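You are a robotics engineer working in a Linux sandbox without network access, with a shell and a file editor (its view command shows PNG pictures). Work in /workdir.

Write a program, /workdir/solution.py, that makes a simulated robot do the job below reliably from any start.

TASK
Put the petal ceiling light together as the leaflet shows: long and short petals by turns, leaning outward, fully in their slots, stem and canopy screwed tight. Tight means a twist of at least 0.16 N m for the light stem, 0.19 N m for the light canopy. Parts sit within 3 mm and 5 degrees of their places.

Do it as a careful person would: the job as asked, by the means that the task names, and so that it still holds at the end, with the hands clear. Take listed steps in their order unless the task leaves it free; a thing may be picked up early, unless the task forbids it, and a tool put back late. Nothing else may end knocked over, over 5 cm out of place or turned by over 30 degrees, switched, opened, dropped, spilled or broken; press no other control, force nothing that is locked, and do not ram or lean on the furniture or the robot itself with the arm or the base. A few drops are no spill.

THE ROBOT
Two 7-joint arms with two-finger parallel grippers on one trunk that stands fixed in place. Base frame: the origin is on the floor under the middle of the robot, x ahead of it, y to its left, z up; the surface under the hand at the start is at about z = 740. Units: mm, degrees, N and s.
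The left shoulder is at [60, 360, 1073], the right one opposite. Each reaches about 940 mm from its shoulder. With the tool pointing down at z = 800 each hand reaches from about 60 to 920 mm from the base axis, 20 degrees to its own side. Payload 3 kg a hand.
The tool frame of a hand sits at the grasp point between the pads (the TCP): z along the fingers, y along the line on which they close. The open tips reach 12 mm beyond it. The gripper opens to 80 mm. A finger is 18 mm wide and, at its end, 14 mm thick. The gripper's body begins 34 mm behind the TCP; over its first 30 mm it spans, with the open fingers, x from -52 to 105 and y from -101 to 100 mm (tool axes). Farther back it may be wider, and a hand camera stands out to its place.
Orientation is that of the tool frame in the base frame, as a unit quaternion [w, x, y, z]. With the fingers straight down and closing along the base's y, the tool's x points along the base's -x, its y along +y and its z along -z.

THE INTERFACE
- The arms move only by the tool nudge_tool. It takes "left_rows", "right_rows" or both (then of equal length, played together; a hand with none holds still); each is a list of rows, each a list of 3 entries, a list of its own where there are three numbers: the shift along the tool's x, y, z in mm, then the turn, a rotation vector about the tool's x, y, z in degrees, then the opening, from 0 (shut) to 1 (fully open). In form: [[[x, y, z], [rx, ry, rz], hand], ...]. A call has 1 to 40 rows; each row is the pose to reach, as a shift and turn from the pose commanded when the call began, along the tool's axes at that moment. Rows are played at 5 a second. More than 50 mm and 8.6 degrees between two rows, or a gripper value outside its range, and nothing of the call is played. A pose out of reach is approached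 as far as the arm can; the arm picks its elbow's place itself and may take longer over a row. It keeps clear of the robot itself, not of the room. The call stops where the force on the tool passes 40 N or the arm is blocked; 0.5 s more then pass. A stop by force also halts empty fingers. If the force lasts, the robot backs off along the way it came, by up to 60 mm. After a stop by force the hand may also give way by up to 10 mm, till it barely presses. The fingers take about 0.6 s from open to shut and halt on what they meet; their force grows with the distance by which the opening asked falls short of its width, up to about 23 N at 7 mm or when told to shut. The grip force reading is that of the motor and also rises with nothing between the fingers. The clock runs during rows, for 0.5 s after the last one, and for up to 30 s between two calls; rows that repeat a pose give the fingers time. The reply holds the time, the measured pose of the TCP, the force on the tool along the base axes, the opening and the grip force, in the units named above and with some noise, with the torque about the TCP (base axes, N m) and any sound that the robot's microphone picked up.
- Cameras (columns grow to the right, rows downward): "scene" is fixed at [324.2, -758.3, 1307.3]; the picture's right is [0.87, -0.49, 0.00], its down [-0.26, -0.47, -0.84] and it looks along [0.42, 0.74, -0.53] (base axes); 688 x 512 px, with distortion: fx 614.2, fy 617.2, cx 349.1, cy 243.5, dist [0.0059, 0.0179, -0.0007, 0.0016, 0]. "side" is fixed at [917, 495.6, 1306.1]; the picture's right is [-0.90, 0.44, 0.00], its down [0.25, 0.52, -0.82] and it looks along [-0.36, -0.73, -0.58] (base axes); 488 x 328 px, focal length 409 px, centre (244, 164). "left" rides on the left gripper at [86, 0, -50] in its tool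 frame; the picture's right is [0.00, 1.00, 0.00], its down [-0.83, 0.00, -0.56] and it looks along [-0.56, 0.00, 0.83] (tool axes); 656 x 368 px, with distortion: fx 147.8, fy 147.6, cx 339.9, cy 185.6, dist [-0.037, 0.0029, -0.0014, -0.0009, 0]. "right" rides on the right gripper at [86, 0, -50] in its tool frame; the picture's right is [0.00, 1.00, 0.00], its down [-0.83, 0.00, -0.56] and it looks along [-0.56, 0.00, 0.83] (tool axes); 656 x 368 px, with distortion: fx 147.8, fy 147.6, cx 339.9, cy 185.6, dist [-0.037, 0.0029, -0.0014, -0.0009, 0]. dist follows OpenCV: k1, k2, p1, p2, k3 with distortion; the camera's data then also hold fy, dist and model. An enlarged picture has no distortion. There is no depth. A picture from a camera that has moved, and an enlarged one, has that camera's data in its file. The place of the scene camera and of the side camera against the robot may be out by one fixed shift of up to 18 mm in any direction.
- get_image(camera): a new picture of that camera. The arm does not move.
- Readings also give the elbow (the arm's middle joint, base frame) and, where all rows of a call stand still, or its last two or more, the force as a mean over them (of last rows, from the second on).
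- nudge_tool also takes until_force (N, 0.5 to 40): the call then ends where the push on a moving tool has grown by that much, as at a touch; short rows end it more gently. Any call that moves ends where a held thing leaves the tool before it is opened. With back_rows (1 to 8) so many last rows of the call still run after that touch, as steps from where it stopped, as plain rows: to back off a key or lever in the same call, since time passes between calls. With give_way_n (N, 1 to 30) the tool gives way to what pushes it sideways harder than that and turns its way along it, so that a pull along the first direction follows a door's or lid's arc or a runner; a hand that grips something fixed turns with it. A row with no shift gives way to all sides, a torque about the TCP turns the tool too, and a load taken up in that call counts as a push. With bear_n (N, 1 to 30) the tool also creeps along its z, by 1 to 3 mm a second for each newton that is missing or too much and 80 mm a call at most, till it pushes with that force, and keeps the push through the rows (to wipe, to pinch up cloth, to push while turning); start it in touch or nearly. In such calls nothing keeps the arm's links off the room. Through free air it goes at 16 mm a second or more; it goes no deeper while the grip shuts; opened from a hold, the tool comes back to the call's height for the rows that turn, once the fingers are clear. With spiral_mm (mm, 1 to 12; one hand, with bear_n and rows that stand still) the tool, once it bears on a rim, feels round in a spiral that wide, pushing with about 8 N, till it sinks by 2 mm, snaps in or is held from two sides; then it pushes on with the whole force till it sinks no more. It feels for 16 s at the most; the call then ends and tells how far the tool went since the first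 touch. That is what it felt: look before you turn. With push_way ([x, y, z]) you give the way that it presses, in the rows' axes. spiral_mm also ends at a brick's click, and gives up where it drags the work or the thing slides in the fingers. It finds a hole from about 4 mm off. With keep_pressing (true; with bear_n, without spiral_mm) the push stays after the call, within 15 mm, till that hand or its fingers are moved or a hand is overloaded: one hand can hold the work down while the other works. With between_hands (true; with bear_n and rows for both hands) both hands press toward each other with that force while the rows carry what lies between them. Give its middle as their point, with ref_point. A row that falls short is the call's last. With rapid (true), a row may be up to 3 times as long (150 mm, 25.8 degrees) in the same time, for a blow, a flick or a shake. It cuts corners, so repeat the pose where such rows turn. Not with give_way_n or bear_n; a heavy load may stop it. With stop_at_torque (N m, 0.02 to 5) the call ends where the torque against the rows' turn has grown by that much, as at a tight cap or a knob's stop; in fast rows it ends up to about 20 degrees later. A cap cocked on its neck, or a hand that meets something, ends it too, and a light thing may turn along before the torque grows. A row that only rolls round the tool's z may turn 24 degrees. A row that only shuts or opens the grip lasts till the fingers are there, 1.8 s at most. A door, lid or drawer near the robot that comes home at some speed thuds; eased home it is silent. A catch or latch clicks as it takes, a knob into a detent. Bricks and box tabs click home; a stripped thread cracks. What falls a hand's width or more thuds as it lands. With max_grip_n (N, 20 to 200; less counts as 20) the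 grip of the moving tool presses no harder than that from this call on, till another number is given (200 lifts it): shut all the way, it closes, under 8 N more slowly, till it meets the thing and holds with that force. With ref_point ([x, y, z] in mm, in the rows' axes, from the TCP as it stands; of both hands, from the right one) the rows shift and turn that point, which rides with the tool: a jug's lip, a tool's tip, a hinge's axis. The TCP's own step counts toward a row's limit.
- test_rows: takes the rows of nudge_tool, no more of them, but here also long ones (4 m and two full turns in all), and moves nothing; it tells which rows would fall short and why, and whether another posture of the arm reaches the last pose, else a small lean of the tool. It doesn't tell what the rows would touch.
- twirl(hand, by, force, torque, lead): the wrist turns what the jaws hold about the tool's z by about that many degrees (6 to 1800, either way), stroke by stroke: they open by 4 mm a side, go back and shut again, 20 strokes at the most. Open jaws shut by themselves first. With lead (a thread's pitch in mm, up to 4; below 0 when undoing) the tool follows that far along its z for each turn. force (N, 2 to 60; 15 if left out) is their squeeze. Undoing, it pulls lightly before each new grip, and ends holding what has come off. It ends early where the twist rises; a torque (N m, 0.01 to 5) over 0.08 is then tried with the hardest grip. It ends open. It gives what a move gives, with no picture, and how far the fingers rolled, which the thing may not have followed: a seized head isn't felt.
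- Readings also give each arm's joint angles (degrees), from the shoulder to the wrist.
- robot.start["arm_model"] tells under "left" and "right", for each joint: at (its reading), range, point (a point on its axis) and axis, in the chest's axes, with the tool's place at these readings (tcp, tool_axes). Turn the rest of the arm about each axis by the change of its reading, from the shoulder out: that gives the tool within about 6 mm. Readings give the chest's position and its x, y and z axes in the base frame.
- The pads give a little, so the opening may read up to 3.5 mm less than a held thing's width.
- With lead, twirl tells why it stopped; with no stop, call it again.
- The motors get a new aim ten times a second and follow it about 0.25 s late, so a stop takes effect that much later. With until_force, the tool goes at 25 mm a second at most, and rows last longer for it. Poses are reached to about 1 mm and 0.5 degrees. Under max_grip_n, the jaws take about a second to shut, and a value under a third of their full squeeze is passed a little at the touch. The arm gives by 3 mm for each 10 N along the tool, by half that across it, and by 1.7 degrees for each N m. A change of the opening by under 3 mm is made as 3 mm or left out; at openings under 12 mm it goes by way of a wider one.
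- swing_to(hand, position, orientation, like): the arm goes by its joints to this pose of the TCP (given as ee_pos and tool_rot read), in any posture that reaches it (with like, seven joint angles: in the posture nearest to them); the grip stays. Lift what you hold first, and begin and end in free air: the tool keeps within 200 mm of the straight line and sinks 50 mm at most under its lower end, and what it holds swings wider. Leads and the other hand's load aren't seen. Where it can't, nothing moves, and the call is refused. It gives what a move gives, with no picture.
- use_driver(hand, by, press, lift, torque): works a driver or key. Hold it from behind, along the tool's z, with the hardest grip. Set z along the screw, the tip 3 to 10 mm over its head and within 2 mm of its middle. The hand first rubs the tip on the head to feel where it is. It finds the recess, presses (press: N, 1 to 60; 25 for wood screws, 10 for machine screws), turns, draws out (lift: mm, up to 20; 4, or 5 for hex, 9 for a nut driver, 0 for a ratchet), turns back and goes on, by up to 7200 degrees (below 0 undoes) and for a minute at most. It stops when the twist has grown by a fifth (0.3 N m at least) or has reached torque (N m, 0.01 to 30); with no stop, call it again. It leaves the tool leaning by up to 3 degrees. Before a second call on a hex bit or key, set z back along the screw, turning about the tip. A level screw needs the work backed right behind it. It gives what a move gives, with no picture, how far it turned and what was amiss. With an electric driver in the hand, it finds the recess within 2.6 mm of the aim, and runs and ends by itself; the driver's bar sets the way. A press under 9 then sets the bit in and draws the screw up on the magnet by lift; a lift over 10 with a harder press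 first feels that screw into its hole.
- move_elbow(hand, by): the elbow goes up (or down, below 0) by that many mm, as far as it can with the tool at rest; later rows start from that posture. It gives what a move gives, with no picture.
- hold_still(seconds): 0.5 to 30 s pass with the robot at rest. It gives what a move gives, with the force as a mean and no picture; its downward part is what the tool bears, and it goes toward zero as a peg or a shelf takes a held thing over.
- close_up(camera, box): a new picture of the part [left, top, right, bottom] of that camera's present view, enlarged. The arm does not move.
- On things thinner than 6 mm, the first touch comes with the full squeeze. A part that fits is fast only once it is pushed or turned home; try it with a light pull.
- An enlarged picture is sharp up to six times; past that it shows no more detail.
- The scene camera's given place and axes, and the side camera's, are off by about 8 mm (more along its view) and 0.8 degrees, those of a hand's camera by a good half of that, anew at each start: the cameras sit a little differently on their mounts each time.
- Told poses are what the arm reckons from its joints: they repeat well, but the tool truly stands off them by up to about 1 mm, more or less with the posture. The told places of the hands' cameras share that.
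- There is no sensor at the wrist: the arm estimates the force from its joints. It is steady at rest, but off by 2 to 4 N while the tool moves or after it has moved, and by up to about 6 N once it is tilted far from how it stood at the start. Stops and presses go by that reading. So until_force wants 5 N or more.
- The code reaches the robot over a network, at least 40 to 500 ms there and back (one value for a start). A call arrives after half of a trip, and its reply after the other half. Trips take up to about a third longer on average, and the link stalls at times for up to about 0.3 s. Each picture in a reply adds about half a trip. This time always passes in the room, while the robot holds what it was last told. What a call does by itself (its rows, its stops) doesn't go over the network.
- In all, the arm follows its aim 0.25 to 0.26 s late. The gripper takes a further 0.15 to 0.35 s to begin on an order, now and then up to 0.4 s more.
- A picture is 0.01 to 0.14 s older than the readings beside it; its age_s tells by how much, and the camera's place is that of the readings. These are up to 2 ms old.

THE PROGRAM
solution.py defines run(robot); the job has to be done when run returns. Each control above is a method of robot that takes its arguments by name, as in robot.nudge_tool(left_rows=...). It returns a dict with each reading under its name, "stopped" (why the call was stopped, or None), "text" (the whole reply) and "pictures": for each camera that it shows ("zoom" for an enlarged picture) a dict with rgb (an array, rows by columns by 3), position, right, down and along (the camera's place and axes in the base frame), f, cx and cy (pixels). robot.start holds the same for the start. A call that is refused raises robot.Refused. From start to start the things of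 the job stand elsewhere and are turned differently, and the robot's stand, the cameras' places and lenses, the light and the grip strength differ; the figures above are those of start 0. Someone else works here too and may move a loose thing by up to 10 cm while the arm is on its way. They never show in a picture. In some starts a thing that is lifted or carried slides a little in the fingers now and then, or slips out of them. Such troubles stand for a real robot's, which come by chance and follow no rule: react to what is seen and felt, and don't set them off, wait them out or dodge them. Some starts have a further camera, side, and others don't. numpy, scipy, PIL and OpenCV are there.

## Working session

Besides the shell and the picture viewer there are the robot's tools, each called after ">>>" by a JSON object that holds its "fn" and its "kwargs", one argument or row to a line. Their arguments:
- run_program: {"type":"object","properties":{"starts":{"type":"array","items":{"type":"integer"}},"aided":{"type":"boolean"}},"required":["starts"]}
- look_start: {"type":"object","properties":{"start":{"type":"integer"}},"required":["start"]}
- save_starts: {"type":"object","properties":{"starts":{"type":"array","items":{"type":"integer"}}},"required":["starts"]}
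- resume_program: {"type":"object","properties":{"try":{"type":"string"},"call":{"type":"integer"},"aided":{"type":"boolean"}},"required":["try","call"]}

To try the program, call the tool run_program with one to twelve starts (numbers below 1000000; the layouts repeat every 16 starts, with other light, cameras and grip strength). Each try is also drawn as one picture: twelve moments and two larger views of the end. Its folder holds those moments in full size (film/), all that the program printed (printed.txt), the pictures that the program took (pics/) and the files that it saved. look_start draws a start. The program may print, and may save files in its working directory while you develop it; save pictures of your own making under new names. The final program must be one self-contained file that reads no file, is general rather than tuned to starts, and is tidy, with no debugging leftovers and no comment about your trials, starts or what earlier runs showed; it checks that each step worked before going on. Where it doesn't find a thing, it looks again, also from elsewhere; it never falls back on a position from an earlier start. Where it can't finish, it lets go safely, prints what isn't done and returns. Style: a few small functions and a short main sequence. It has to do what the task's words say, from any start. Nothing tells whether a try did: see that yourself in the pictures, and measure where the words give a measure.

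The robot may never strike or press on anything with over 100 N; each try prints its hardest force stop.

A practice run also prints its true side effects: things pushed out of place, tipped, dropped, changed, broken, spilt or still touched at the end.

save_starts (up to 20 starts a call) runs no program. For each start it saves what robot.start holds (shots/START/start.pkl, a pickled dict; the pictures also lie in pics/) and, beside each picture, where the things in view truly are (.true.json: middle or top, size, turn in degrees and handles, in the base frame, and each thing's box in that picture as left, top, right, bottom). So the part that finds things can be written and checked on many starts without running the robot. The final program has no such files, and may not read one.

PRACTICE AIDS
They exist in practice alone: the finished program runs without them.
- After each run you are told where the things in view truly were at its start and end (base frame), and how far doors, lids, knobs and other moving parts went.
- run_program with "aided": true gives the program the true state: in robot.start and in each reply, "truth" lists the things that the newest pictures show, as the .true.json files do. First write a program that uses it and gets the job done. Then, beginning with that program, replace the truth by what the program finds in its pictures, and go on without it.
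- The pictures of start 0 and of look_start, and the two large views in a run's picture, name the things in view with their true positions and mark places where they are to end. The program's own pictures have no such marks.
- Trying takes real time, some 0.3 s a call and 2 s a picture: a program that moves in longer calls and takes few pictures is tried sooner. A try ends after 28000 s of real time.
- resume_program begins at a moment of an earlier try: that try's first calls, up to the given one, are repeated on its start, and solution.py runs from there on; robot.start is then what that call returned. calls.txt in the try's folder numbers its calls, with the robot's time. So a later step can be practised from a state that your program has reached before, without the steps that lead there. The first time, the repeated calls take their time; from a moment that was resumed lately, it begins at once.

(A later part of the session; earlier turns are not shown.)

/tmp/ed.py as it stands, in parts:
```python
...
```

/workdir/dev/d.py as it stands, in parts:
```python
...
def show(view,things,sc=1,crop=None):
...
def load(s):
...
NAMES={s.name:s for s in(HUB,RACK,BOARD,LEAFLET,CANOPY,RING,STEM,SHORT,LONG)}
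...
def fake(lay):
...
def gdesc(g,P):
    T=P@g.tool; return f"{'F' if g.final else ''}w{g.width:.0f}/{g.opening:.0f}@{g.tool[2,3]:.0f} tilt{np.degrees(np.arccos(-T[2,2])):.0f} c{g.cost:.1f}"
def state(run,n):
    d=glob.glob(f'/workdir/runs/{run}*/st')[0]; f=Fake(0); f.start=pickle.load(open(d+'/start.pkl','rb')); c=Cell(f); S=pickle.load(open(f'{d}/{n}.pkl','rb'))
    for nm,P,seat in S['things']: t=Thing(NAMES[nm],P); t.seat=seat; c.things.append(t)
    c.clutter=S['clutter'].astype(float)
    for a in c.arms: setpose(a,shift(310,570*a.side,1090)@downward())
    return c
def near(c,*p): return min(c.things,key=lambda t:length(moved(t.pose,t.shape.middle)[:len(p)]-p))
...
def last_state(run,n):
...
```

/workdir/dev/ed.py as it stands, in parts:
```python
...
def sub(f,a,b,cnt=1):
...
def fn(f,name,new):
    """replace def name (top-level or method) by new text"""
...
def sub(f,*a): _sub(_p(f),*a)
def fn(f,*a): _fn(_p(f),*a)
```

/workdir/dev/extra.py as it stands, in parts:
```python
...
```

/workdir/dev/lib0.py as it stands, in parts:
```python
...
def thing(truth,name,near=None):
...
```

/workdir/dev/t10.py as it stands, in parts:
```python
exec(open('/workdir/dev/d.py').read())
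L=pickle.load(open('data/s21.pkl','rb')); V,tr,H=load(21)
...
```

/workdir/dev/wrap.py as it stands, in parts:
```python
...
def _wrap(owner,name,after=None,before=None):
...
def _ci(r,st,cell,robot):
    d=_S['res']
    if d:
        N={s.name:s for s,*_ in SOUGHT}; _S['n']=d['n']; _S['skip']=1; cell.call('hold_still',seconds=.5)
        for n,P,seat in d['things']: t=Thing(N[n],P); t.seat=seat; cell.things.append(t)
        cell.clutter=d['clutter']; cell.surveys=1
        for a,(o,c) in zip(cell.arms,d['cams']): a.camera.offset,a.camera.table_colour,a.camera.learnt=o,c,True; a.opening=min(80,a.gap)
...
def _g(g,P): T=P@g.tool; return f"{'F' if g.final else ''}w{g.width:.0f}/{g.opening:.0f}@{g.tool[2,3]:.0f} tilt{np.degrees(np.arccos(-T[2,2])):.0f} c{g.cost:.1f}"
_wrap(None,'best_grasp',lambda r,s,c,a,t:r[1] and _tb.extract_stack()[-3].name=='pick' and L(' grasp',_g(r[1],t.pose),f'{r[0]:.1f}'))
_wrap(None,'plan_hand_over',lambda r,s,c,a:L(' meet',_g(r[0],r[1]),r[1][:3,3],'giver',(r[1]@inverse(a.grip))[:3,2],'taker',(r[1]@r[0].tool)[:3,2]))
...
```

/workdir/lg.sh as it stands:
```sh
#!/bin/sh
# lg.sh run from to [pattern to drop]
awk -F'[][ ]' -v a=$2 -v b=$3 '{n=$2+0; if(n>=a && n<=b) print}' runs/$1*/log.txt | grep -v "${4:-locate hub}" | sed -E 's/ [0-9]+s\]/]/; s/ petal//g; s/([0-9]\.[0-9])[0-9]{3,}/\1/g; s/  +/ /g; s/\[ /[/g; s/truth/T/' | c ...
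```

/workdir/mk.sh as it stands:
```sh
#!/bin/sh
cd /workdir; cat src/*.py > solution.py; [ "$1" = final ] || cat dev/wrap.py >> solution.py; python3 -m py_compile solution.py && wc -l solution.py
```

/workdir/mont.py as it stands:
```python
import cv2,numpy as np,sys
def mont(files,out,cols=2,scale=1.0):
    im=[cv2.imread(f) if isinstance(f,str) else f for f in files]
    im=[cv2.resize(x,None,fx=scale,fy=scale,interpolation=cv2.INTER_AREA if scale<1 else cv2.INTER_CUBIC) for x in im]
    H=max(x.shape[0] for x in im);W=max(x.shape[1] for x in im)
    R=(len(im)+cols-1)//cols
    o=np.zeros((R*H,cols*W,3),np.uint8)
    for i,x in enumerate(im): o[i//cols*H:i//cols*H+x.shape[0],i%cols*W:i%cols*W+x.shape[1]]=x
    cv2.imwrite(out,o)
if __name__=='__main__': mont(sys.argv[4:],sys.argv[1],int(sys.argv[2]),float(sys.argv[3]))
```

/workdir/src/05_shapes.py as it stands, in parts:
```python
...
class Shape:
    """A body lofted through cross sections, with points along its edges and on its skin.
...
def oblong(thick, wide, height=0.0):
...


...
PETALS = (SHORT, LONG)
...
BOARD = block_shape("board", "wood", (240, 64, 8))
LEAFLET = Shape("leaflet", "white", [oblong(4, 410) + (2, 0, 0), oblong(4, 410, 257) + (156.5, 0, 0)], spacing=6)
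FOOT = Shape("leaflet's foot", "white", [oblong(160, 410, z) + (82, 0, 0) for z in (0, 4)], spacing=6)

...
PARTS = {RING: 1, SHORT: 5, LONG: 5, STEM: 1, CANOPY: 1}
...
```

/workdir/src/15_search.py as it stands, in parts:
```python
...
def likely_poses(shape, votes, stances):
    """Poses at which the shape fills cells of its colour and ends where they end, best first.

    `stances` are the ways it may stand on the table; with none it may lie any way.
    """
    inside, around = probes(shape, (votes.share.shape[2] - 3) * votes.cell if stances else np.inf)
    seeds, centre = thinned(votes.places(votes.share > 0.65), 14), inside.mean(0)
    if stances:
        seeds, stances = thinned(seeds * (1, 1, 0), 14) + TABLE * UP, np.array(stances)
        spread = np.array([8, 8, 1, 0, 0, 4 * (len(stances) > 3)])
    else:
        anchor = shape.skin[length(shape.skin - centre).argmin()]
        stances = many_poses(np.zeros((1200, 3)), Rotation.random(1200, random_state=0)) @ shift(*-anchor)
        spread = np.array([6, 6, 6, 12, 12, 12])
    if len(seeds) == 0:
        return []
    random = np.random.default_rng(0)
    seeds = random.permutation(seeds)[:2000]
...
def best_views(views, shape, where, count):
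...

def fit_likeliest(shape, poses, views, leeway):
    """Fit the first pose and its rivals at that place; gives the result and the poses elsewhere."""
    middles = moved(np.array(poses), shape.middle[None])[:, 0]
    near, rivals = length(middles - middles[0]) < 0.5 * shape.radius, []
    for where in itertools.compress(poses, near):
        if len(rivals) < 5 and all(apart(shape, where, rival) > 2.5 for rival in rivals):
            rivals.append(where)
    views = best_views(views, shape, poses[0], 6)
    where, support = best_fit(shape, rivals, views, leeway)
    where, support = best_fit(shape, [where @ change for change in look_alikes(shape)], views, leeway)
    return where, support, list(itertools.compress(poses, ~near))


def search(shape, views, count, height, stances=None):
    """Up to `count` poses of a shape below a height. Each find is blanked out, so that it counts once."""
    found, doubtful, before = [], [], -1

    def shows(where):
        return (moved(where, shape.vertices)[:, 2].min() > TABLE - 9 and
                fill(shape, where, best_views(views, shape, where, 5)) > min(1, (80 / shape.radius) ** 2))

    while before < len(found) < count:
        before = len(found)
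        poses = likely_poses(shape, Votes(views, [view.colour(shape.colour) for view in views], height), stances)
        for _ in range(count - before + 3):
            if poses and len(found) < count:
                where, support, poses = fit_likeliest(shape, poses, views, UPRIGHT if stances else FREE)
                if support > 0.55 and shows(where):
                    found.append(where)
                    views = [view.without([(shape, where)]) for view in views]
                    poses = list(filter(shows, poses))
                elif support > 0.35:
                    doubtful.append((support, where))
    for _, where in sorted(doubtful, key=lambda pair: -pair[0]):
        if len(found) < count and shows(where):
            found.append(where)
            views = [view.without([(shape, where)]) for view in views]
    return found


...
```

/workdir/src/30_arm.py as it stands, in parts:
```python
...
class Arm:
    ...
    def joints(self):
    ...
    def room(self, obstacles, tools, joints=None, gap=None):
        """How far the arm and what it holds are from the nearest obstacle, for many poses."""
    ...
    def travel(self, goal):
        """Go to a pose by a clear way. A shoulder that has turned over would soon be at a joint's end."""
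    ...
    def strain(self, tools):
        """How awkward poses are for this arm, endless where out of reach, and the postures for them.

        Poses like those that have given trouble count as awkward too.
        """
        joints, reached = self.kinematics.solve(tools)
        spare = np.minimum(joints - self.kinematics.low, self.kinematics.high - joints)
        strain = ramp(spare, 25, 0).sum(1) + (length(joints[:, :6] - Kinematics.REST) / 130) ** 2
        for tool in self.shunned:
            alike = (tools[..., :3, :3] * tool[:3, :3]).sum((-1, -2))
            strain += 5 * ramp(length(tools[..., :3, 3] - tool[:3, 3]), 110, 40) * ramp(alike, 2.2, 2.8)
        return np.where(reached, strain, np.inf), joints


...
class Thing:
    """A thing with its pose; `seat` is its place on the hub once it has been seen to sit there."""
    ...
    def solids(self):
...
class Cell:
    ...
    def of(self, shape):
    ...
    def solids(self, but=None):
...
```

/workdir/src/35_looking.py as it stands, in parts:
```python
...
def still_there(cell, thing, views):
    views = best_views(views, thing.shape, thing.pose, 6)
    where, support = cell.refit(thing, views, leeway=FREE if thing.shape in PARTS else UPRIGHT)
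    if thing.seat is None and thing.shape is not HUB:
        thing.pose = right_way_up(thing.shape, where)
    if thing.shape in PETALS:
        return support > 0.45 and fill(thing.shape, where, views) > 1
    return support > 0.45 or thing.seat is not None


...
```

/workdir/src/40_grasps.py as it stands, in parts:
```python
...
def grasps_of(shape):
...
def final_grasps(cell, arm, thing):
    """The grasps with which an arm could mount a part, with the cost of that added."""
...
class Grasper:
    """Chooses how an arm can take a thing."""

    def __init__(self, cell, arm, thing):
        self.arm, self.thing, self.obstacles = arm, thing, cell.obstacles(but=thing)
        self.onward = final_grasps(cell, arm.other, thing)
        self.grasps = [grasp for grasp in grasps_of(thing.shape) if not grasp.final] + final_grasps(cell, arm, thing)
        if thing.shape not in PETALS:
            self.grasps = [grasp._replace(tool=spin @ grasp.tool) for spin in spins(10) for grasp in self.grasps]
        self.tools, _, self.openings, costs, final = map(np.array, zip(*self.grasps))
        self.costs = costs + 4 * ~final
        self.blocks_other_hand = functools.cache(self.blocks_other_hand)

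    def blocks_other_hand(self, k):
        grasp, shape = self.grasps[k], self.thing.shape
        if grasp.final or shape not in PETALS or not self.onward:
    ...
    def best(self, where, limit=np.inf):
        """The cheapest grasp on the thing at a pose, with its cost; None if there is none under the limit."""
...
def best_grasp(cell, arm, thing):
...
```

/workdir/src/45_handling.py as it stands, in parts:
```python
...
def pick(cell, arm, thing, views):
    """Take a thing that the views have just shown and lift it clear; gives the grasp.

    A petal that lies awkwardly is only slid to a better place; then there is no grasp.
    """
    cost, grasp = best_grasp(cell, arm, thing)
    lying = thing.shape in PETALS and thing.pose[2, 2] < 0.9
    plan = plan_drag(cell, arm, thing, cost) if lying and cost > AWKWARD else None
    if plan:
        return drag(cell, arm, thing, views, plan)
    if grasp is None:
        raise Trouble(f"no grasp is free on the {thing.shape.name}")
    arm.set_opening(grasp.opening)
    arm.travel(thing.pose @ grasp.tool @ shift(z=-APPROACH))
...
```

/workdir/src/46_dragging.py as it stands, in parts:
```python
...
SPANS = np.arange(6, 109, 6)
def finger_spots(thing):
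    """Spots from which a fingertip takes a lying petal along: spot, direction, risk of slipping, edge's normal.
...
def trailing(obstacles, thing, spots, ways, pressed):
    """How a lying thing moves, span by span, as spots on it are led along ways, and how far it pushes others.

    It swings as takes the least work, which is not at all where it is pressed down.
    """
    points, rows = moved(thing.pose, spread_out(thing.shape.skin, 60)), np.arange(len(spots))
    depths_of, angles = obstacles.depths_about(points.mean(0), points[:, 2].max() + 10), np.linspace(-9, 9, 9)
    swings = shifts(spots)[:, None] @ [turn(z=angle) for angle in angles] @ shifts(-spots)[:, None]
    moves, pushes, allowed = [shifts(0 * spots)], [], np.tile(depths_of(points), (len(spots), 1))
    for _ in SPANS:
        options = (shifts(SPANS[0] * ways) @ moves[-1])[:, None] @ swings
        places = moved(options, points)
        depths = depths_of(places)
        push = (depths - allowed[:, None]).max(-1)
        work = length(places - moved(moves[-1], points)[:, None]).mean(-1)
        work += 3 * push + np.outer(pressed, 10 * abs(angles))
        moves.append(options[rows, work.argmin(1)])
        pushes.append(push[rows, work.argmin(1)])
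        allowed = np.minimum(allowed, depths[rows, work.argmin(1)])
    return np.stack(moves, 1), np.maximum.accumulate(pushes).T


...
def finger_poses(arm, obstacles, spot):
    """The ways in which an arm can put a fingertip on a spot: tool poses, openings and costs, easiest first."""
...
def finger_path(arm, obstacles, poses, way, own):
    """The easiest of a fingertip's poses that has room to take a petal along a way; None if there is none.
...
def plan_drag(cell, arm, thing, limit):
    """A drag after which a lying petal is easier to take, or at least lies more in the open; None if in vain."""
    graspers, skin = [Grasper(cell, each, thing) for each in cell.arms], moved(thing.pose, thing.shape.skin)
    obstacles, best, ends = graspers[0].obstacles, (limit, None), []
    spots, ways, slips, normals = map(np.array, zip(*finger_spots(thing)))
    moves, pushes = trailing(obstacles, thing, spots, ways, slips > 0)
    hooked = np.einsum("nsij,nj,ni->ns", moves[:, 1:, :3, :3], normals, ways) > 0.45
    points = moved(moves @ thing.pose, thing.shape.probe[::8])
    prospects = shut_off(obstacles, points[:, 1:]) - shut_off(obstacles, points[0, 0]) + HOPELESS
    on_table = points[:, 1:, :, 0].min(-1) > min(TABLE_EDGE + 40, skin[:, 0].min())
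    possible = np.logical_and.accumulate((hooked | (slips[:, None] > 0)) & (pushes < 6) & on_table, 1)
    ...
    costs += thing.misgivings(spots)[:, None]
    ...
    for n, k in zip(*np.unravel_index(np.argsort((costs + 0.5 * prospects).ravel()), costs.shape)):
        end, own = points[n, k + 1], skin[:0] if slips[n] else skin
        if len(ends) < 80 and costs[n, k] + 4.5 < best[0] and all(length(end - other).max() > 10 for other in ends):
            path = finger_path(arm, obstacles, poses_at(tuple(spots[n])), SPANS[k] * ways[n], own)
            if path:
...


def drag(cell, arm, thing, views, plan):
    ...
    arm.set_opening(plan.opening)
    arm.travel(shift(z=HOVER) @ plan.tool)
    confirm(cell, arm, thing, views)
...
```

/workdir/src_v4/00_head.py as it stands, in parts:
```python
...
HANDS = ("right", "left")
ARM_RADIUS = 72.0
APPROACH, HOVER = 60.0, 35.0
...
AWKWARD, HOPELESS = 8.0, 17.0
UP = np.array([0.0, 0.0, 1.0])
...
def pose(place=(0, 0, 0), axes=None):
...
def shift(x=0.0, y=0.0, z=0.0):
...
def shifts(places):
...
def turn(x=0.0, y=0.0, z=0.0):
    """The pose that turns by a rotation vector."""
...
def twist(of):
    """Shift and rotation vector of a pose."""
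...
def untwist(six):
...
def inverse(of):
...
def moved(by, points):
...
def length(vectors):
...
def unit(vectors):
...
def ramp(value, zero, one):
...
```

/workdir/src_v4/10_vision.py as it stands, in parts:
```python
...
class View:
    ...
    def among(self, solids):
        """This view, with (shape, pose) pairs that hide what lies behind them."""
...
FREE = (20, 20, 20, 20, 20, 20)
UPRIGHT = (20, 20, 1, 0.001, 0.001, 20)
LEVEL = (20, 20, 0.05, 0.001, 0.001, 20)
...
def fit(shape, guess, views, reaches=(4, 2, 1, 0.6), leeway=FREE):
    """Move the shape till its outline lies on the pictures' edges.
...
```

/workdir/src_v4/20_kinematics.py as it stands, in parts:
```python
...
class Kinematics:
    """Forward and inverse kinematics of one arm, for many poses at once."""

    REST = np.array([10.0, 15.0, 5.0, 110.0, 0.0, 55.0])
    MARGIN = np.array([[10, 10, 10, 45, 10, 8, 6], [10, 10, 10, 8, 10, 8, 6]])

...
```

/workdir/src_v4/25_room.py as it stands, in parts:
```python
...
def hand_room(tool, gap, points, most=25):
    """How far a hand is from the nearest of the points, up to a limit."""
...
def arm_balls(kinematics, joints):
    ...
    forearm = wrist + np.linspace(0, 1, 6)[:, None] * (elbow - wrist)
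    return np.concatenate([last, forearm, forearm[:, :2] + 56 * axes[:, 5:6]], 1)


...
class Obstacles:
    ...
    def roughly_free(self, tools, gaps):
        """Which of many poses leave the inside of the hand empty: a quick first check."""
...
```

```bash
cd /workdir/dev && rm -f extra.py && cat > p.py <<'EOF'
from ed import *
sub('20_kinematics','[[10, 10, 10, 45, 10, 8, 6]','[[10, 10, 10, 28, 10, 8, 6]')
sub('30_arm','''        strain = ramp(spare, 25, 0).sum(1) + (length(joints[:, :6] - Kinematics.REST) / 130) ** 2
''','''        stretched = ramp(joints[:, 3], 76, 42)
        strain = ramp(spare, 25, 0).sum(1) + stretched + (length(joints[:, :6] - Kinematics.REST) / 130) ** 2
''')
sub('00_head','ARM_RADIUS = 72.0','ARM_RADIUS = 68.0')
sub('25_room','forearm[:, :2] + 56 *','forearm[:, :2] + 62 *')
EOF
python3 p.py; cat > t28.py <<'EOF'
from d import *
run,n,xy=sys.argv[1],int(sys.argv[2]),(int(sys.argv[3]),int(sys.argv[4]))
cell=last_state(run,n); thing=near(cell,*xy); arm=cell.arms[1]
graspers, skin = [Grasper(cell, each, thing) for each in cell.arms], moved(thing.pose, thing.shape.skin)
print(len(graspers[1].grasps), graspers[1].best(thing.pose)[0])
obstacles=graspers[0].obstacles
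spots, ways, slips, normals = map(np.array, zip(*finger_spots(thing)))
moves, pushes = trailing(obstacles, thing, spots, ways, slips > 0)
hooked = np.einsum("nsij,nj,ni->ns", moves[:, 1:, :3, :3], normals, ways) > 0.45
possible = np.logical_and.accumulate((hooked | (slips[:, None] > 0)) & (pushes < 6), 1)
poses_at = functools.cache(lambda spot: finger_poses(arm, obstacles, spot))
for n in range(len(spots)):
    if ways[n][0]>-.3 or not possible[n,0] or not len(poses_at(tuple(spots[n]))[0]): continue
    own=skin[:0] if slips[n] else skin; r=[]
    for k in (0,2,4,6,9):
        if not possible[n,k]: r.append('x'); break
        p=finger_path(arm, obstacles, poses_at(tuple(spots[n])), SPANS[k]*ways[n], own)
        if not p: r.append('nopath'); break
        r.append(f'{SPANS[k]}:c{p[2]:.1f}/o{p[1]:.0f}/p{pushes[n,k]:.0f}/a{graspers[1].best(moves[n,k+1]@thing.pose,HOPELESS)[0]:.1f}')
    if len(r)>1: print(spots[n].round(),ways[n][:2],round(slips[n],1),len(poses_at(tuple(spots[n]))[0]),*r)
EOF
time python3 t28.py 030_start135 442 869 274 | head -60
```

```text
29505 inf
[850. 239. 745.] [-0.87  0.5 ] 1.7 105 6:c0.8/o0/p4/a17.0 x
[850. 239. 745.] [-0.97  0.26] 0.8 105 6:c0.8/o0/p5/a17.0 x
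[850. 239. 745.] [-1.  0.] 0.8 105 6:c0.8/o0/p5/a17.0 x
[850. 239. 745.] [-0.97 -0.26] 0.2 105 6:c0.8/o0/p5/a17.0 x
[850. 239. 745.] [-0.87 -0.5 ] 0.2 105 6:c0.8/o0/p5/a17.0 x
[850. 239. 745.] [-0.71 -0.71] 0.2 105 6:c0.8/o0/p4/a17.0 x
[850. 239. 745.] [-0.5  -0.87] 0.2 105 6:c0.8/o0/p5/a17.0 x
[853. 245. 747.] [-0.5   0.87] 0.4 131 6:c0.8/o0/p2/a17.0 x
[853. 245. 747.] [-0.71  0.71] 1.1 131 6:c0.8/o0/p3/a17.0 x
[853. 245. 747.] [-0.87  0.5 ] 1.7 131 6:c0.8/o0/p4/a17.0 x
[857. 252. 750.] [-0.5   0.87] 1.0 164 6:c0.8/o0/p2/a17.0 x
[857. 252. 750.] [-0.71  0.71] 1.6 164 6:c0.8/o0/p3/a17.0 x
[857. 252. 750.] [-0.87  0.5 ] 1.7 164 6:c0.8/o0/p4/a17.0 x
[861. 259. 754.] [-0.5   0.87] 1.3 193 6:c0.8/o0/p2/a17.0 x
[861. 259. 754.] [-0.71  0.71] 1.7 193 6:c0.8/o0/p3/a17.0 x
[861. 259. 754.] [-0.87  0.5 ] 1.7 193 6:c0.8/o0/p4/a17.0 x
[874. 264. 746.] [-0.5   0.87] 0.3 26 6:c2.5/o80/p2/a17.0 x
[874. 264. 746.] [-0.71  0.71] 0.3 26 6:c2.5/o80/p3/a17.0 x
[874. 264. 746.] [-0.97 -0.26] 0.3 26 6:c2.5/o80/p5/a17.0 x
[874. 264. 746.] [-0.87 -0.5 ] 0.3 26 6:c2.5/o80/p5/a17.0 x
[880. 272. 746.] [-0.5   0.87] 0.3 19 6:c2.1/o80/p2/a17.0 x
[880. 272. 746.] [-0.71  0.71] 0.3 19 6:c2.1/o80/p3/a17.0 x
[880. 272. 746.] [-0.87  0.5 ] 0.3 19 6:c2.1/o80/p4/a17.0 x
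[880. 272. 746.] [-0.97  0.26] 0.3 19 6:c2.1/o80/p5/a17.0 x
[880. 272. 746.] [-1.  0.] 0.3 19 6:c2.1/o80/p5/a17.0 x
[880. 272. 746.] [-0.97 -0.26] 0.3 19 6:c2.7/o80/p5/a17.0 x
[880. 272. 746.] [-0.87 -0.5 ] 0.3 19 6:c2.7/o80/p5/a17.0 x
[881. 296. 756.] [-0.5   0.87] 1.7 38 6:c1.9/o80/p2/a17.0 x
[881. 296. 756.] [-0.71  0.71] 1.7 38 6:c1.9/o80/p3/a17.0 x
[881. 296. 756.] [-0.87  0.5 ] 1.7 38 6:c1.9/o80/p4/a17.0 x
[881. 296. 756.] [-0.97  0.26] 1.7 38 6:c1.9/o80/p5/a17.0 x
[881. 296. 756.] [-1.  0.] 1.7 38 6:c1.9/o80/p5/a17.0 x
[881. 296. 756.] [-0.97 -0.26] 1.5 38 6:c1.9/o80/p5/a17.0 x
[881. 296. 756.] [-0.87 -0.5 ] 1.5 38 6:c1.9/o80/p5/a17.0 x
[881. 296. 756.] [-0.71 -0.71] 1.5 38 6:c1.9/o80/p4/a17.0 x
[881. 296. 756.] [-0.5  -0.87] 1.5 38 6:c1.9/o80/p5/a17.0 x
[892. 290. 746.] [-0.5   0.87] 0.3 7 6:c2.8/o80/p2/a17.0 x
[892. 290. 746.] [-0.71  0.71] 0.3 7 6:c2.8/o80/p3/a17.0 x
[892. 290. 746.] [-0.87  0.5 ] 0.3 7 6:c2.8/o80/p4/a17.0 x
[892. 290. 746.] [-0.97  0.26] 0.3 7 6:c2.8/o80/p5/a17.0 x
[892. 290. 746.] [-1.  0.] 0.3 7 6:c2.8/o80/p5/a17.0 x
[892. 290. 746.] [-0.97 -0.26] 0.3 7 6:c2.8/o80/p5/a17.0 x
[892. 290. 746.] [-0.87 -0.5 ] 0.3 7 6:c2.8/o80/p5/a17.0 x
[886. 304. 755.] [-0.87  0.5 ] 1.7 15 6:c2.0/o80/p4/a17.0 x
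[886. 304. 755.] [-0.97  0.26] 1.7 15 6:c2.0/o80/p5/a17.0 x
[886. 304. 755.] [-1.  0.] 1.7 15 6:c2.0/o80/p5/a17.0 x
[886. 304. 755.] [-0.97 -0.26] 1.5 15 6:c2.0/o80/p5/a17.0 x
[886. 304. 755.] [-0.87 -0.5 ] 1.5 15 6:c2.0/o80/p5/a17.0 x
[886. 304. 755.] [-0.71 -0.71] 1.3 15 6:c2.0/o80/p4/a17.0 x
[886. 304. 755.] [-0.5  -0.87] 1.3 15 6:c2.0/o80/p5/a17.0 x
[895. 298. 746.] [-0.5   0.87] 0.3 2 6:c2.8/o80/p2/a17.0 x
[895. 298. 746.] [-0.71  0.71] 0.3 2 6:c2.8/o80/p3/a17.0 x
[895. 298. 746.] [-0.87  0.5 ] 0.3 2 6:c2.8/o80/p4/a17.0 x
[895. 298. 746.] [-0.97  0.26] 0.3 2 6:c2.8/o80/p5/a17.0 x
[895. 298. 746.] [-1.  0.] 0.3 2 6:c2.8/o80/p5/a17.0 x
[895. 298. 746.] [-0.97 -0.26] 0.3 2 6:c2.8/o80/p5/a17.0 x
[895. 298. 746.] [-0.87 -0.5 ] 0.3 2 6:c2.8/o80/p5/a17.0 x
real	0m21.421s
user	0m21.247s
sys	0m0.268s
```

```bash
cd /workdir/dev && cat > p.py <<'EOF'
from ed import *
sub('46_dragging','np.outer(pressed, 10 * abs(angles))','np.outer(pressed, abs(angles))')
sub('46_dragging','It swings as takes the least work, which is not at all where it is pressed down.','It swings as takes the least work; where it is pressed down, only to give way to something.')
sub('40_grasps','''    """Chooses how an arm can take a thing."""

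    def __init__(self, cell, arm, thing):
        self.arm, self.thing, self.obstacles = arm, thing, cell.obstacles(but=thing)
        self.onward = final_grasps(cell, arm.other, thing)
        self.grasps = [grasp for grasp in grasps_of(thing.shape) if not grasp.final] + final_grasps(cell, arm, thing)
''','''    """Chooses how an arm can take a thing. With `askew`, the grasps that are not final are turned a little."""

    def __init__(self, cell, arm, thing, askew=None):
        self.arm, self.thing, self.obstacles = arm, thing, cell.obstacles(but=thing)
        self.onward = final_grasps(cell, arm.other, thing)
        self.grasps = [grasp if askew is None else grasp._replace(tool=grasp.tool @ askew, cost=grasp.cost + 0.5)
                       for grasp in grasps_of(thing.shape) if not grasp.final] + final_grasps(cell, arm, thing)
''')
open('/workdir/src/40_grasps.py','a').write('''def very_best_grasp(cell, arm, thing):
    """Where the best of the listed grasps on a petal is awkward, those in between them are tried too."""
    best = best_grasp(cell, arm, thing)
    for angles in itertools.product((-3, 3), (-5, 5), (-4, 4)):
        if thing.shape in PETALS and best[0] > AWKWARD:
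            option = Grasper(cell, arm, thing, turn(*angles)).best(thing.pose, best[0])
            best = option if option[1] else best
    return best


''')
sub('45_handling','cost, grasp = best_grasp(cell, arm, thing)','cost, grasp = very_best_grasp(cell, arm, thing)')
sub('dev/wrap.py',"_wrap(None,'best_grasp',lambda r,s,c,a,t:r[1] and _tb.extract_stack()[-3].name=='pick' and","_wrap(None,'very_best_grasp',lambda r,s,c,a,t:r[1] and")
fn('46_dragging','finger_path','''
def finger_path(arm, obstacles, poses, way, skin, hooking):
    """The easiest of a fingertip's poses that has room to take a petal along a way; None if there is none.

    Gives its pose, opening and cost, and the whole way: to hook the petal, it has to get to its skin first.
    """
    tools, openings, costs = poses
    left, down = np.arange(len(tools)), shifts(np.outer((2, 1.5, 1, 0.5, 0), HOVER * UP))
    for place in (way, way / 2, HOVER * UP, 2 * HOVER * UP):
        left = left[obstacles.roughly_free(shift(*place) @ tools[left], openings[left] + 4)]
    points = obstacles.near(tools[0, :3, 3] + way / 2, 300) if len(left) else None
    clear = (k for k in left if all(hand_room(tool, openings[k], skin) > spare
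                                    for tool, spare in zip(down @ tools[k], [4, 2, 2] + [0, 0] * hooking)))
    for k in itertools.islice(clear, 20):
        idle = (step for step in range(0, 21, 2)
                if not hooking or hand_room(shift(*step * unit(way)) @ tools[k], openings[k], skin, 1) < -1)
        for whole in (way + step * unit(way) for step in itertools.islice(idle, 1)):
            along = shifts([*np.outer((1, 0.5, 0.17, 0.33, 0.67, 0.83), whole), whole + HOVER * UP])
            path = np.concatenate([along, down[::-1]]) @ tools[k]
            if all(hand_room(tool, openings[k], points, 2) > 1.2 for tool in path):
                rooms = arm.room(obstacles, path, gap=openings[k])
                if rooms.min() > 1.2 and rooms[-1] > 4:
                    return tools[k], openings[k], costs[k], whole
    return None
''')
sub('46_dragging','''        end, own = points[n, k + 1], skin[:0] if slips[n] else skin
''','''        end = points[n, k + 1]
''')
sub('46_dragging','SPANS[k] * ways[n], own)','SPANS[k] * ways[n], skin, not slips[n])')
sub('46_dragging','arm.travel(shift(z=HOVER) @ plan.tool)','arm.travel(shift(z=2 * HOVER) @ plan.tool)')
EOF
python3 p.py; tail -22 ../src/40_grasps.py; cat > t27.py <<'EOF'
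from d import *
cases=[('030_start135',307,(865,274)),('030_start135',442,(869,274)),('030_start135',528,(861,271)),('030_start133',932,(882,158)),('030_start133',957,(857,182))]
for run,n,xy in cases:
    c=last_state(run,n); th=near(c,*xy); arm=c.arms[1]; rng=np.random.default_rng(0); m=shift(*th.shape.middle); P0=th.pose; r=[]
    for k in range(5):
        th.pose=P0@m@untwist(rng.normal(0,1,6)*(.7,.7,.7,2,2,2)*(k>0))@inverse(m); t=time.time(); cost,g=very_best_grasp(c,arm,th); r.append(f'{cost:.1f} {g and gdesc(g,th.pose)}')
    print(run,n,r,round(time.time()-t),flush=True)
EOF
time python3 t27.py
```

```text
        room = 25
        for back, spare in ((0, 0), (APPROACH / 4, 0), (APPROACH / 2, 0), (APPROACH, 3)):
            room = min(room, hand_room(tool @ shift(z=-back), self.openings[k], points, 8) - spare)
            if room <= 1 or 2 * ramp(room, 5, 1) >= limit:
                return np.inf
        return 2 * ramp(room, 5, 1) + 3 * self.blocks_other_hand(k)


def best_grasp(cell, arm, thing):
    return Grasper(cell, arm, thing).best(thing.pose)


def very_best_grasp(cell, arm, thing):
    """Where the best of the listed grasps on a petal is awkward, those in between them are tried too."""
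    best = best_grasp(cell, arm, thing)
    for angles in itertools.product((-3, 3), (-5, 5), (-4, 4)):
        if thing.shape in PETALS and best[0] > AWKWARD:
            option = Grasper(cell, arm, thing, turn(*angles)).best(thing.pose, best[0])
            best = option if option[1] else best
    return best


030_start135 307 ['9.3 w36/48@26 tilt9 c2.5', '9.5 w37/49@33 tilt12 c2.2', '10.0 w37/49@34 tilt7 c2.2', '9.1 w37/49@31 tilt15 c2.8', '9.1 w37/49@31 tilt17 c2.8'] 6
030_start135 442 ['12.0 w37/49@34 tilt7 c3.3', 'inf None', 'inf None', '10.5 w36/48@28 tilt11 c3.4', 'inf None'] 5
030_start135 528 ['10.6 w37/49@36 tilt7 c2.7', '10.4 w37/49@36 tilt7 c2.7', '10.8 w37/49@34 tilt7 c3.3', '10.1 w37/49@34 tilt10 c3.3', '10.5 w37/49@36 tilt7 c2.7'] 5
030_start133 932 ['inf None', 'inf None', 'inf None', 'inf None', 'inf None'] 5
030_start133 957 ['7.8 w37/49@34 tilt9 c1.8', '7.3 w37/49@34 tilt11 c1.8', '9.1 w37/49@34 tilt10 c2.3', '8.9 w37/49@34 tilt11 c2.3', '7.4 w37/49@34 tilt10 c1.8'] 0
real	1m48.371s
user	1m47.033s
sys	0m1.135s
```

```bash
cd /workdir/dev && cat > p.py <<'EOF'
from ed import *
sub('05_shapes','''LEAFLET = Shape("leaflet", "white", [oblong(4, 410) + (2, 0, 0), oblong(4, 410, 257) + (156.5, 0, 0)], spacing=6)
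FOOT = Shape("leaflet's foot", "white", [oblong(160, 410, z) + (82, 0, 0) for z in (0, 4)], spacing=6)''',
'''LEAFLET = Shape("leaflet", "white", [oblong(4, 410) + end for end in ((2, 0, 5.5), (156.5, 0, 262.5))], spacing=6)
FOOT = Shape("leaflet's foot", "white", [oblong(160, 410, z) + (82, 0, 0) for z in (1, 6)], spacing=6)''')
sub('15_search','spread = np.array([8, 8, 1, 0, 0,','spread = np.array([8, 8, 0, 0, 0,')
sub('15_search','fit_likeliest(shape, poses, views, UPRIGHT if stances else FREE)','fit_likeliest(shape, poses, views, standing(shape) if stances else FREE)')
sub('15_search','''def fit_likeliest(''','''def standing(shape):
    """The leeway of a thing that stands on the table. Pictures tell little about the height of a leaflet."""
    return LEVEL if shape is LEAFLET else UPRIGHT


def fit_likeliest(''')
sub('35_looking','leeway=FREE if thing.shape in PARTS else UPRIGHT)','leeway=FREE if thing.shape in PARTS else standing(thing.shape))')
sub('dev/d.py','''    for nm,P,seat in S['things']: t=Thing(NAMES[nm],P); t.seat=seat; c.things.append(t)''','''    for nm,P,seat in S['things']: t=Thing(NAMES[nm],fixleaf(nm,P)); t.seat=seat; c.things.append(t)''',0)
sub('dev/d.py','''def state(run,n):''','''def fixleaf(nm,P): return shift(z=740-P[2,3])@P if nm=='leaflet' else P
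def state(run,n):''')
sub('dev/wrap.py',"t=Thing(N[n],P); t.seat","t=Thing(N[n],shift(z=740-P[2,3])@P if n=='leaflet' else P); t.seat")
EOF
python3 p.py; cat t6.py
```

```text
from d import *
for s in map(int,sys.argv[1:]):
    V,tr,H=load(s); t=time.time(); c=Cell(Fake(s-16)); c.things=[Thing(HUB,H)]; identify(c,V); out=[]
    for sh,n,*_ in SOUGHT:
        if len(c.of(sh))<n: out.append(f'!!!{sh.name}')
    for th in c.things:
        T=[np.array(x['centre']) for x in tr if th.shape.name.split()[0] in x['name']]
        if th.shape in PARTS and min(length(moved(th.pose,th.shape.middle)-x) for x in T)>4: out.append(f'{th.shape.name}{moved(th.pose,th.shape.middle).round()} e{min(length(moved(th.pose,th.shape.middle)-x) for x in T):.0f}')
    print(s-16,f'{time.time()-t:.0f}s',len(c.clutter),*out,flush=True)
    pickle.dump(([(th.shape.name,th.pose) for th in c.things],c.clutter),open(f'/workdir/data/k{s}.pkl','wb'))
```

```bash
cd /workdir/dev && sed -i 's/    print(s-16,f/    out+=[twist(t.pose)[[0,1,2,5]].round(1) for t in c.of(LEAFLET)]\n    print(s-16,f/' t6.py && (OMP_NUM_THREADS=1 timeout 560 python3 t6.py 16 17 18 19 20 21 22 23 > ../v/a.txt 2>&1 & OMP_NUM_THREADS=1 timeout 560 python3 t6.py 24 25 26 27 28 29 30 31 > ../v/b.txt 2>&1; wait); cat ../v/a.txt ../v/b.txt
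```

```text
0 74s 36185 [844.2 344.6 740.   -0.3] [ 843.9 -182.6  740.     0. ]
1 64s 26098 [893.2 444.9 740.    0.1] [893.3 -74.4 740.   -0.1]
2 69s 29323 [892.9 356.  740.    0.3] [ 894.8 -175.7  740.    -0. ]
3 58s 54978 [894.  494.6 740.   -0.2] [891.9 -24.7 740.   -0. ]
4 66s 37441 [843.4 344.3 740.   -0.1] [ 852.7 -185.3  740.     0.1]
5 69s 31425 [842.9 445.3 740.    0.2] [844.5 -86.  740.   -0. ]
6 70s 31583 [843.6 444.5 740.   -0.1] [851.3 -62.7 740.    0.2]
7 70s 64460 stem[789.  20. 821.] e4 [845.9 545.2 740.   -0.1] [846.2  17.6 740.    0. ]
8 67s 58988 [844.8 494.9 740.   -0.2] [842.5 -35.1 740.   -0.2]
9 59s 68279 [843.1  26.3 740.    0. ] [843.2 545.8 740.   -0. ]
10 71s 49360 long petal[ 839. -281.  813.] e5 [895.7 506.  740.   -0.2] [898.4 -30.3 740.   -0. ]
11 64s 59351 [844.5 494.8 740.   -0.2] [842.9 -24.7 740.    0.1]
12 61s 60361 [843.8 545.1 740.   -0. ] [843.4  15.2 740.   -0.2]
13 61s 28079 [893.6 395.5 740.    0.1] [ 893.6 -124.1  740.    -0. ]
14 57s 67950 [894.5 115.1 740.   -0.2] [893.5 594.7 740.   -0. ]
15 67s 56581 [842.6 493.6 740.    0. ] [844.  -26.3 740.    0.6]
```

```bash
cd /workdir/dev && cat > t29.py <<'EOF'
from d import *
ims=[]
for s in (20,22,26):
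    V,tr,H=load(s); c=fake(s-16); t=min(c.of(LEAFLET),key=lambda t:t.pose[1,3]); 
    for nv in (6,10):
        views=[v.among(c.solids(but=t)) for v in best_views(V,LEAFLET,t.pose,nv)]
        for dx,dy in((0,0),(-8,0),(-8,10),(-8,-10)):
            w,sup=fit(LEAFLET,t.pose@shift(dx,dy),views,(8,6,4,3,2,1.2),LEVEL); print(s,nv,dx,dy,twist(w)[[0,1,5]],round(sup,2))
    ims+=[show(v,[(LEAFLET,t.pose)]) for v in views[:2]]
mont(ims,'/workdir/v/a.png',2)
EOF
python3 t29.py
```

```text
20 6 0 0 [ 852.66 -185.39    0.08] 0.73
20 6 -8 0 [ 852.65 -185.38    0.08] 0.72
20 6 -8 10 [ 852.65 -185.39    0.08] 0.73
20 6 -8 -10 [ 852.75 -197.12   -0.04] 0.68
20 10 0 0 [ 852.51 -185.75    0.2 ] 0.72
20 10 -8 0 [ 852.51 -185.75    0.2 ] 0.72
20 10 -8 10 [ 852.51 -185.74    0.2 ] 0.72
20 10 -8 -10 [ 852.73 -197.19    0.01] 0.64
22 6 0 0 [851.33 -62.71   0.19] 0.83
22 6 -8 0 [851.33 -62.71   0.19] 0.83
22 6 -8 10 [851.33 -62.71   0.19] 0.83
22 6 -8 -10 [851.59 -73.11  -0.06] 0.77
22 10 0 0 [851.13 -62.67   0.18] 0.85
22 10 -8 0 [851.13 -62.68   0.18] 0.85
22 10 -8 10 [851.13 -62.67   0.18] 0.85
22 10 -8 -10 [851.28 -73.09   0.03] 0.81
26 6 0 0 [898.42 -30.31  -0.03] 0.59
26 6 -8 0 [898.41 -30.32  -0.03] 0.59
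26 6 -8 10 [898.43 -30.31  -0.03] 0.59
26 6 -8 -10 [897.8  -39.52  -0.57] 0.55
26 10 0 0 [898.02 -30.3   -0.18] 0.65
26 10 -8 0 [898.02 -30.3   -0.18] 0.65
26 10 -8 10 [898.04 -30.3   -0.17] 0.65
26 10 -8 -10 [897.78 -40.19  -0.41] 0.64
```

View /workdir/v/a.png

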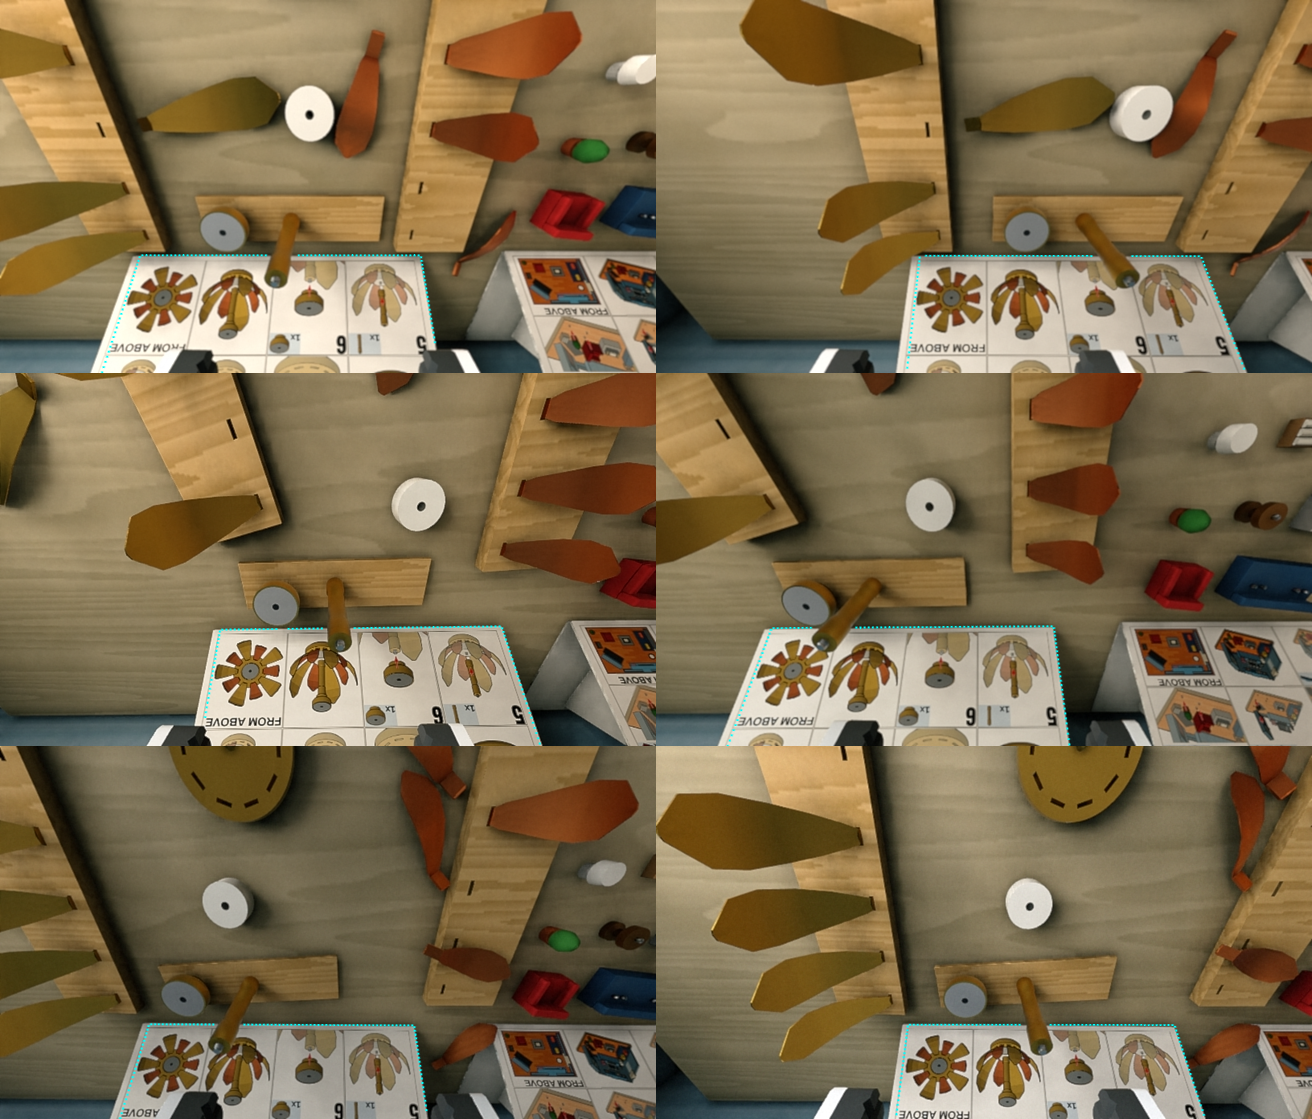

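```bash
cd /workdir/dev && cat > t29.py <<'EOF'
from d import *
for s in (16,20,22,26,28):
    V,tr,H=load(s); c=fake(s-16)
    for t in c.of(LEAFLET):
      views=[v.among(c.solids(but=t)) for v in best_views(V,LEAFLET,t.pose,10)]; out=[]
      for wd in (400,410,420,430):
        S=Shape("leaflet", "white", [oblong(4, wd) + end for end in ((2, 0, 5.5), (156.5, 0, 262.5))], spacing=6)
        w,sup=max((fit(S,t.pose@shift(dx,dy,dz),views,(8,6,4,3,2,1.2),(20,20,20,.001,20,20)) for dx,dz in((0,0),(-6,10),(4,-6)) for dy in(-6,0,6)),key=lambda r:r[1]); out.append(f'{wd}:{twist(w)[[0,1,2,4]].round(1)} {sup:.2f}')
      print(s-16,*out,flush=True)
EOF
python3 t29.py
```

```text
0 400:[844.5 340.3 739.8  -2. ] 0.84 410:[844.5 345.2 739.8  -1.9] 0.86 420:[844.8 350.  739.4  -1.6] 0.93 430:[844.6 355.2 739.7  -2. ] 0.83
0 400:[ 844.5 -187.4  739.3   -0.7] 0.72 410:[ 843.3 -174.2  741.    -1.2] 0.81 420:[ 842.3 -178.6  742.3   -0.7] 0.84 430:[ 843.4 -184.1  741.    -1.7] 0.78
4 400:[844.3 339.1 739.4  -1.2] 0.82 410:[844.3 344.1 739.4  -1.1] 0.83 420:[843.9 349.2 739.9  -1.2] 0.92 430:[844.3 354.1 739.4  -1.2] 0.81
4 400:[ 852.7 -181.   740.3   -1.1] 0.65 410:[ 852.8 -186.   740.2   -1.1] 0.67 420:[ 852.8 -191.3  740.2   -1.1] 0.78 430:[ 852.8 -196.   740.2   -1.1] 0.66
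6 400:[845.8 439.4 737.   -3. ] 0.83 410:[845.9 444.4 736.9  -3. ] 0.84 420:[844.5 449.6 738.6  -1.8] 0.91 430:[846.  454.4 736.8  -3. ] 0.83
6 400:[851.4 -57.7 740.1  -1.2] 0.84 410:[851.4 -62.6 740.   -1.4] 0.88 420:[851.5 -67.9 739.9  -1. ] 0.98 430:[851.4 -72.7 740.1  -1.2] 0.82
10 400:[896.  500.  740.   -0.4] 0.72 410:[895.6 493.8 740.4  -0.7] 0.82 420:[895.1 498.8 741.   -0.7] 0.87 430:[895.7 503.8 740.3  -0.7] 0.80
10 400:[899.5 -25.2 738.7  -1.5] 0.63 410:[899.4 -30.5 738.7  -1.7] 0.67 420:[898.4 -35.1 739.6  -1.2] 0.74 430:[902.3 -38.  735.9  -1.3] 0.64
12 400:[844.1 539.9 739.7  -1.3] 0.87 410:[844.5 545.  739.2  -1.1] 0.90 420:[844.4 550.  739.4  -1.1] 0.94 430:[844.1 555.  739.7  -1.1] 0.88
12 400:[843.8   9.8 739.8  -0.8] 0.67 410:[844.2  15.  739.2  -1. ] 0.73 420:[843.7  19.8 740.   -1. ] 0.85 430:[843.7  14.8 740.   -1.1] 0.63
```

```bash
cd /workdir/dev && cat > p.py <<'EOF'
from ed import *
sub('05_shapes','[oblong(4, 410) + end for end in ((2, 0, 5.5), (156.5, 0, 262.5))]','[oblong(4, 420) + end for end in ((2, 0, 5.5), (150.5, 0, 262.5))]')
sub('05_shapes','[oblong(160, 410, z) + (82, 0, 0) for z in (1, 6)]','[oblong(152, 420, z) + (78, 0, 0) for z in (1, 6)]')
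EOF
python3 p.py; (OMP_NUM_THREADS=1 timeout 570 python3 t6.py 16 17 18 19 20 21 22 23 > ../v/a.txt 2>&1 & OMP_NUM_THREADS=1 timeout 570 python3 t6.py 24 25 26 27 28 29 30 31 > ../v/b.txt 2>&1; wait); cat ../v/a.txt ../v/b.txt; cd ..; ./lg.sh 030_start140 362 395 | head -24; ls runs/030_start140/o | sed -n 60,100p | tr '\n' ' '
```

```text
0 73s 36505 [844.2 349.8 740.   -0.2] [ 844.  -177.4  740.     0.1]
1 56s 26096 [893.  450.3 740.    0.2] [893.3 -80.8 740.   -0.1]
2 78s 29323 [893.  350.4 740.    0.2] [ 895.  -181.   740.    -0.2]
3 62s 54985 [891.8 -28.9 740.   -0. ] [894.1 499.4 740.   -0.1]
4 62s 37768 [843.5 349.4 740.   -0. ] [ 852.8 -191.2  740.    -0. ]
5 67s 31477 [842.9 450.4 740.    0.2] [844.5 -80.  740.    0. ]
6 61s 31671 [843.7 449.4 740.   -0.1] [851.5 -67.9 740.    0.2]
7 68s 65162 stem[789.  20. 821.] e4 [845.8 550.4 740.   -0. ] [846.2  12.5 740.    0. ]
8 61s 58803 [842.5 -30.  740.    0.1] [844.7 500.  740.1  -0. ]
9 60s 68631 [843.2  21.  740.    0.1] [843.3 550.5 740.   -0. ]
10 66s 49266 long petal[ 839. -281.  813.] e5 [898.2 -34.9 740.   -0.4] [895.7 499.1 740.   -0.1]
11 62s 59770 [844.7 499.4 740.   -0.2] [842.8 -29.  740.1   0. ]
12 66s 60859 [843.9 549.8 740.   -0.1] [843.7  20.4 740.   -0.1]
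13 56s 28073 [ 893.8 -129.5  739.9   -0.1] [893.5 400.8 740.    0.2]
14 59s 67957 [894.5 110.  740.   -0.2] [893.5 599.1 740.   -0. ]
15 68s 57252 [843.5 -30.8 740.    0. ] [842.8 498.1 739.9  -0. ]
[362] seat 1.5 [0.1 0.9 0.8] 2.2
[362] done [('ri', 1), ('sh', 2), ('lo', 0), ('st', 0), ('ca', 0)] cpu289
[362] INSTALL short
[362] chose mount short[745 341 748] left
[366] locate short[746 342 748] [0.1 0.7 0.7 -0. 0.6 -0.5] s0.94 T[0. -0.8 -0. ]
[366] grasp w13/25@-15 tilt8 c1.7 7.6
[373] touch left [-0.2 0.5 0.2] [1.2, 1.1, 1.4]
[374] closed left 12.0 [0.9, 0.8, 1.6]
[377] held left 0 True [0.5 -1.6 -1. 4.7 2.3 3.2] s0.74 gap12.0 T[-0.1 1. -0.7]
[377] meet Fw2/22@79 tilt58 c0.5 [538.5 -187.7 865.6] giver [-0.2 -0.9 -0.5] taker [-0.2 0.8 -0.5]
[381] held left 0 True [-0.9 -0.6 0.2 1.1 0.2 3.3] s0.91 gap12.0 T[-0.3 -1.3 0.4]
[386] held left 2 True [0.7 -0.3 -2.4 3.8 -0.7 5.5] s0.77 gap12.0 T[-0.4 -3.5 1.3]
[388] held left 3 True [0.2 0.1 0.6 -0.3 -0.1 -0.3] s0.73 gap12.0 T[-0.5 -3. 0.8]
[390] held left 3 True [0. 0.4 1.1 0.2 -0.1 0.1] s0.79 gap12.0 T[-0.5 -1.3 0.2]
[394] touch left [-0.8 0. 0.3] [-3.5, 1.4, -0.4]
[395] closed right 2.6 [-3.6, 1.8, -0.4]
0386_sh.jpg 0388_sh.jpg 0390_sh.jpg 0400_sh.jpg 0403_hu.jpg 0404_sh.jpg 0406_hu.jpg 0407_sh.jpg 0414_hu.jpg 0415_sh.jpg 0426_sh.jpg 0427_hu.jpg 0434_sh.jpg 0439_sh.jpg 0447_sh.jpg 0450_sh.jpg 0457_sh.jpg 0459_sh.jpg 0461_sh.jpg 0471_sh.jpg 0475_hu.jpg 0476_sh.jpg 0478_hu.jpg 0479_sh.jpg 0487_hu.jpg 0488_sh.jpg 0500_sh.jpg 0501_hu.jpg 0509_sh.jpg 0513_sh.jpg 0520_sh.jpg 0523_sh.jpg 0528_sh.jpg 0530_sh.jpg 0532_sh.jpg 0542_sh.jpg 0543_sh.jpg 0545_sh.jpg 0546_sh.jpg 0554_sh.jpg 0556_sh.jpg 
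```

```bash
cd /workdir && ls runs/030_start140/o | grep -E "^03[67]" | tr '\n' ' '; python3 mont.py v/a.png 1 1.3 runs/030_start140/o/0366_sh.jpg runs/030_start140/o/0370_sh.jpg runs/030_start140/o/0377_sh.jpg 2>&1 | tail -1; python3 - <<'EOF'
import json,glob
for lay in (12,7):
    seen={}
    for f in glob.glob(f'/workdir/shots/{lay}/pics/*.true.json'):
        T=json.load(open(f)); T=T if isinstance(T,list) else T.get('things',T)
        for t in T:
            if 'miniature' in t['name']: seen[t['name']]={k:v for k,v in t.items() if k not in('box','name')}
    for k,v in seen.items(): print(lay,k,v)
EOF
```

```text
0361_sh.jpg 0362_hu.jpg 0366_sh.jpg 0369_sh.jpg 0377_sh.jpg 
12 miniature lamp {'centre': [635.0, 375.0, 757.0], 'size': [23.0, 23.0, 35.0], 'yaw': -94.0, 'tilt': 0, 'foot_top_z': [740.0, 775.0]}
7 miniature lamp {'centre': [635.0, 375.0, 757.0], 'size': [23.0, 23.0, 35.0], 'yaw': -94.0, 'tilt': 0, 'foot_top_z': [740.0, 775.0]}
```

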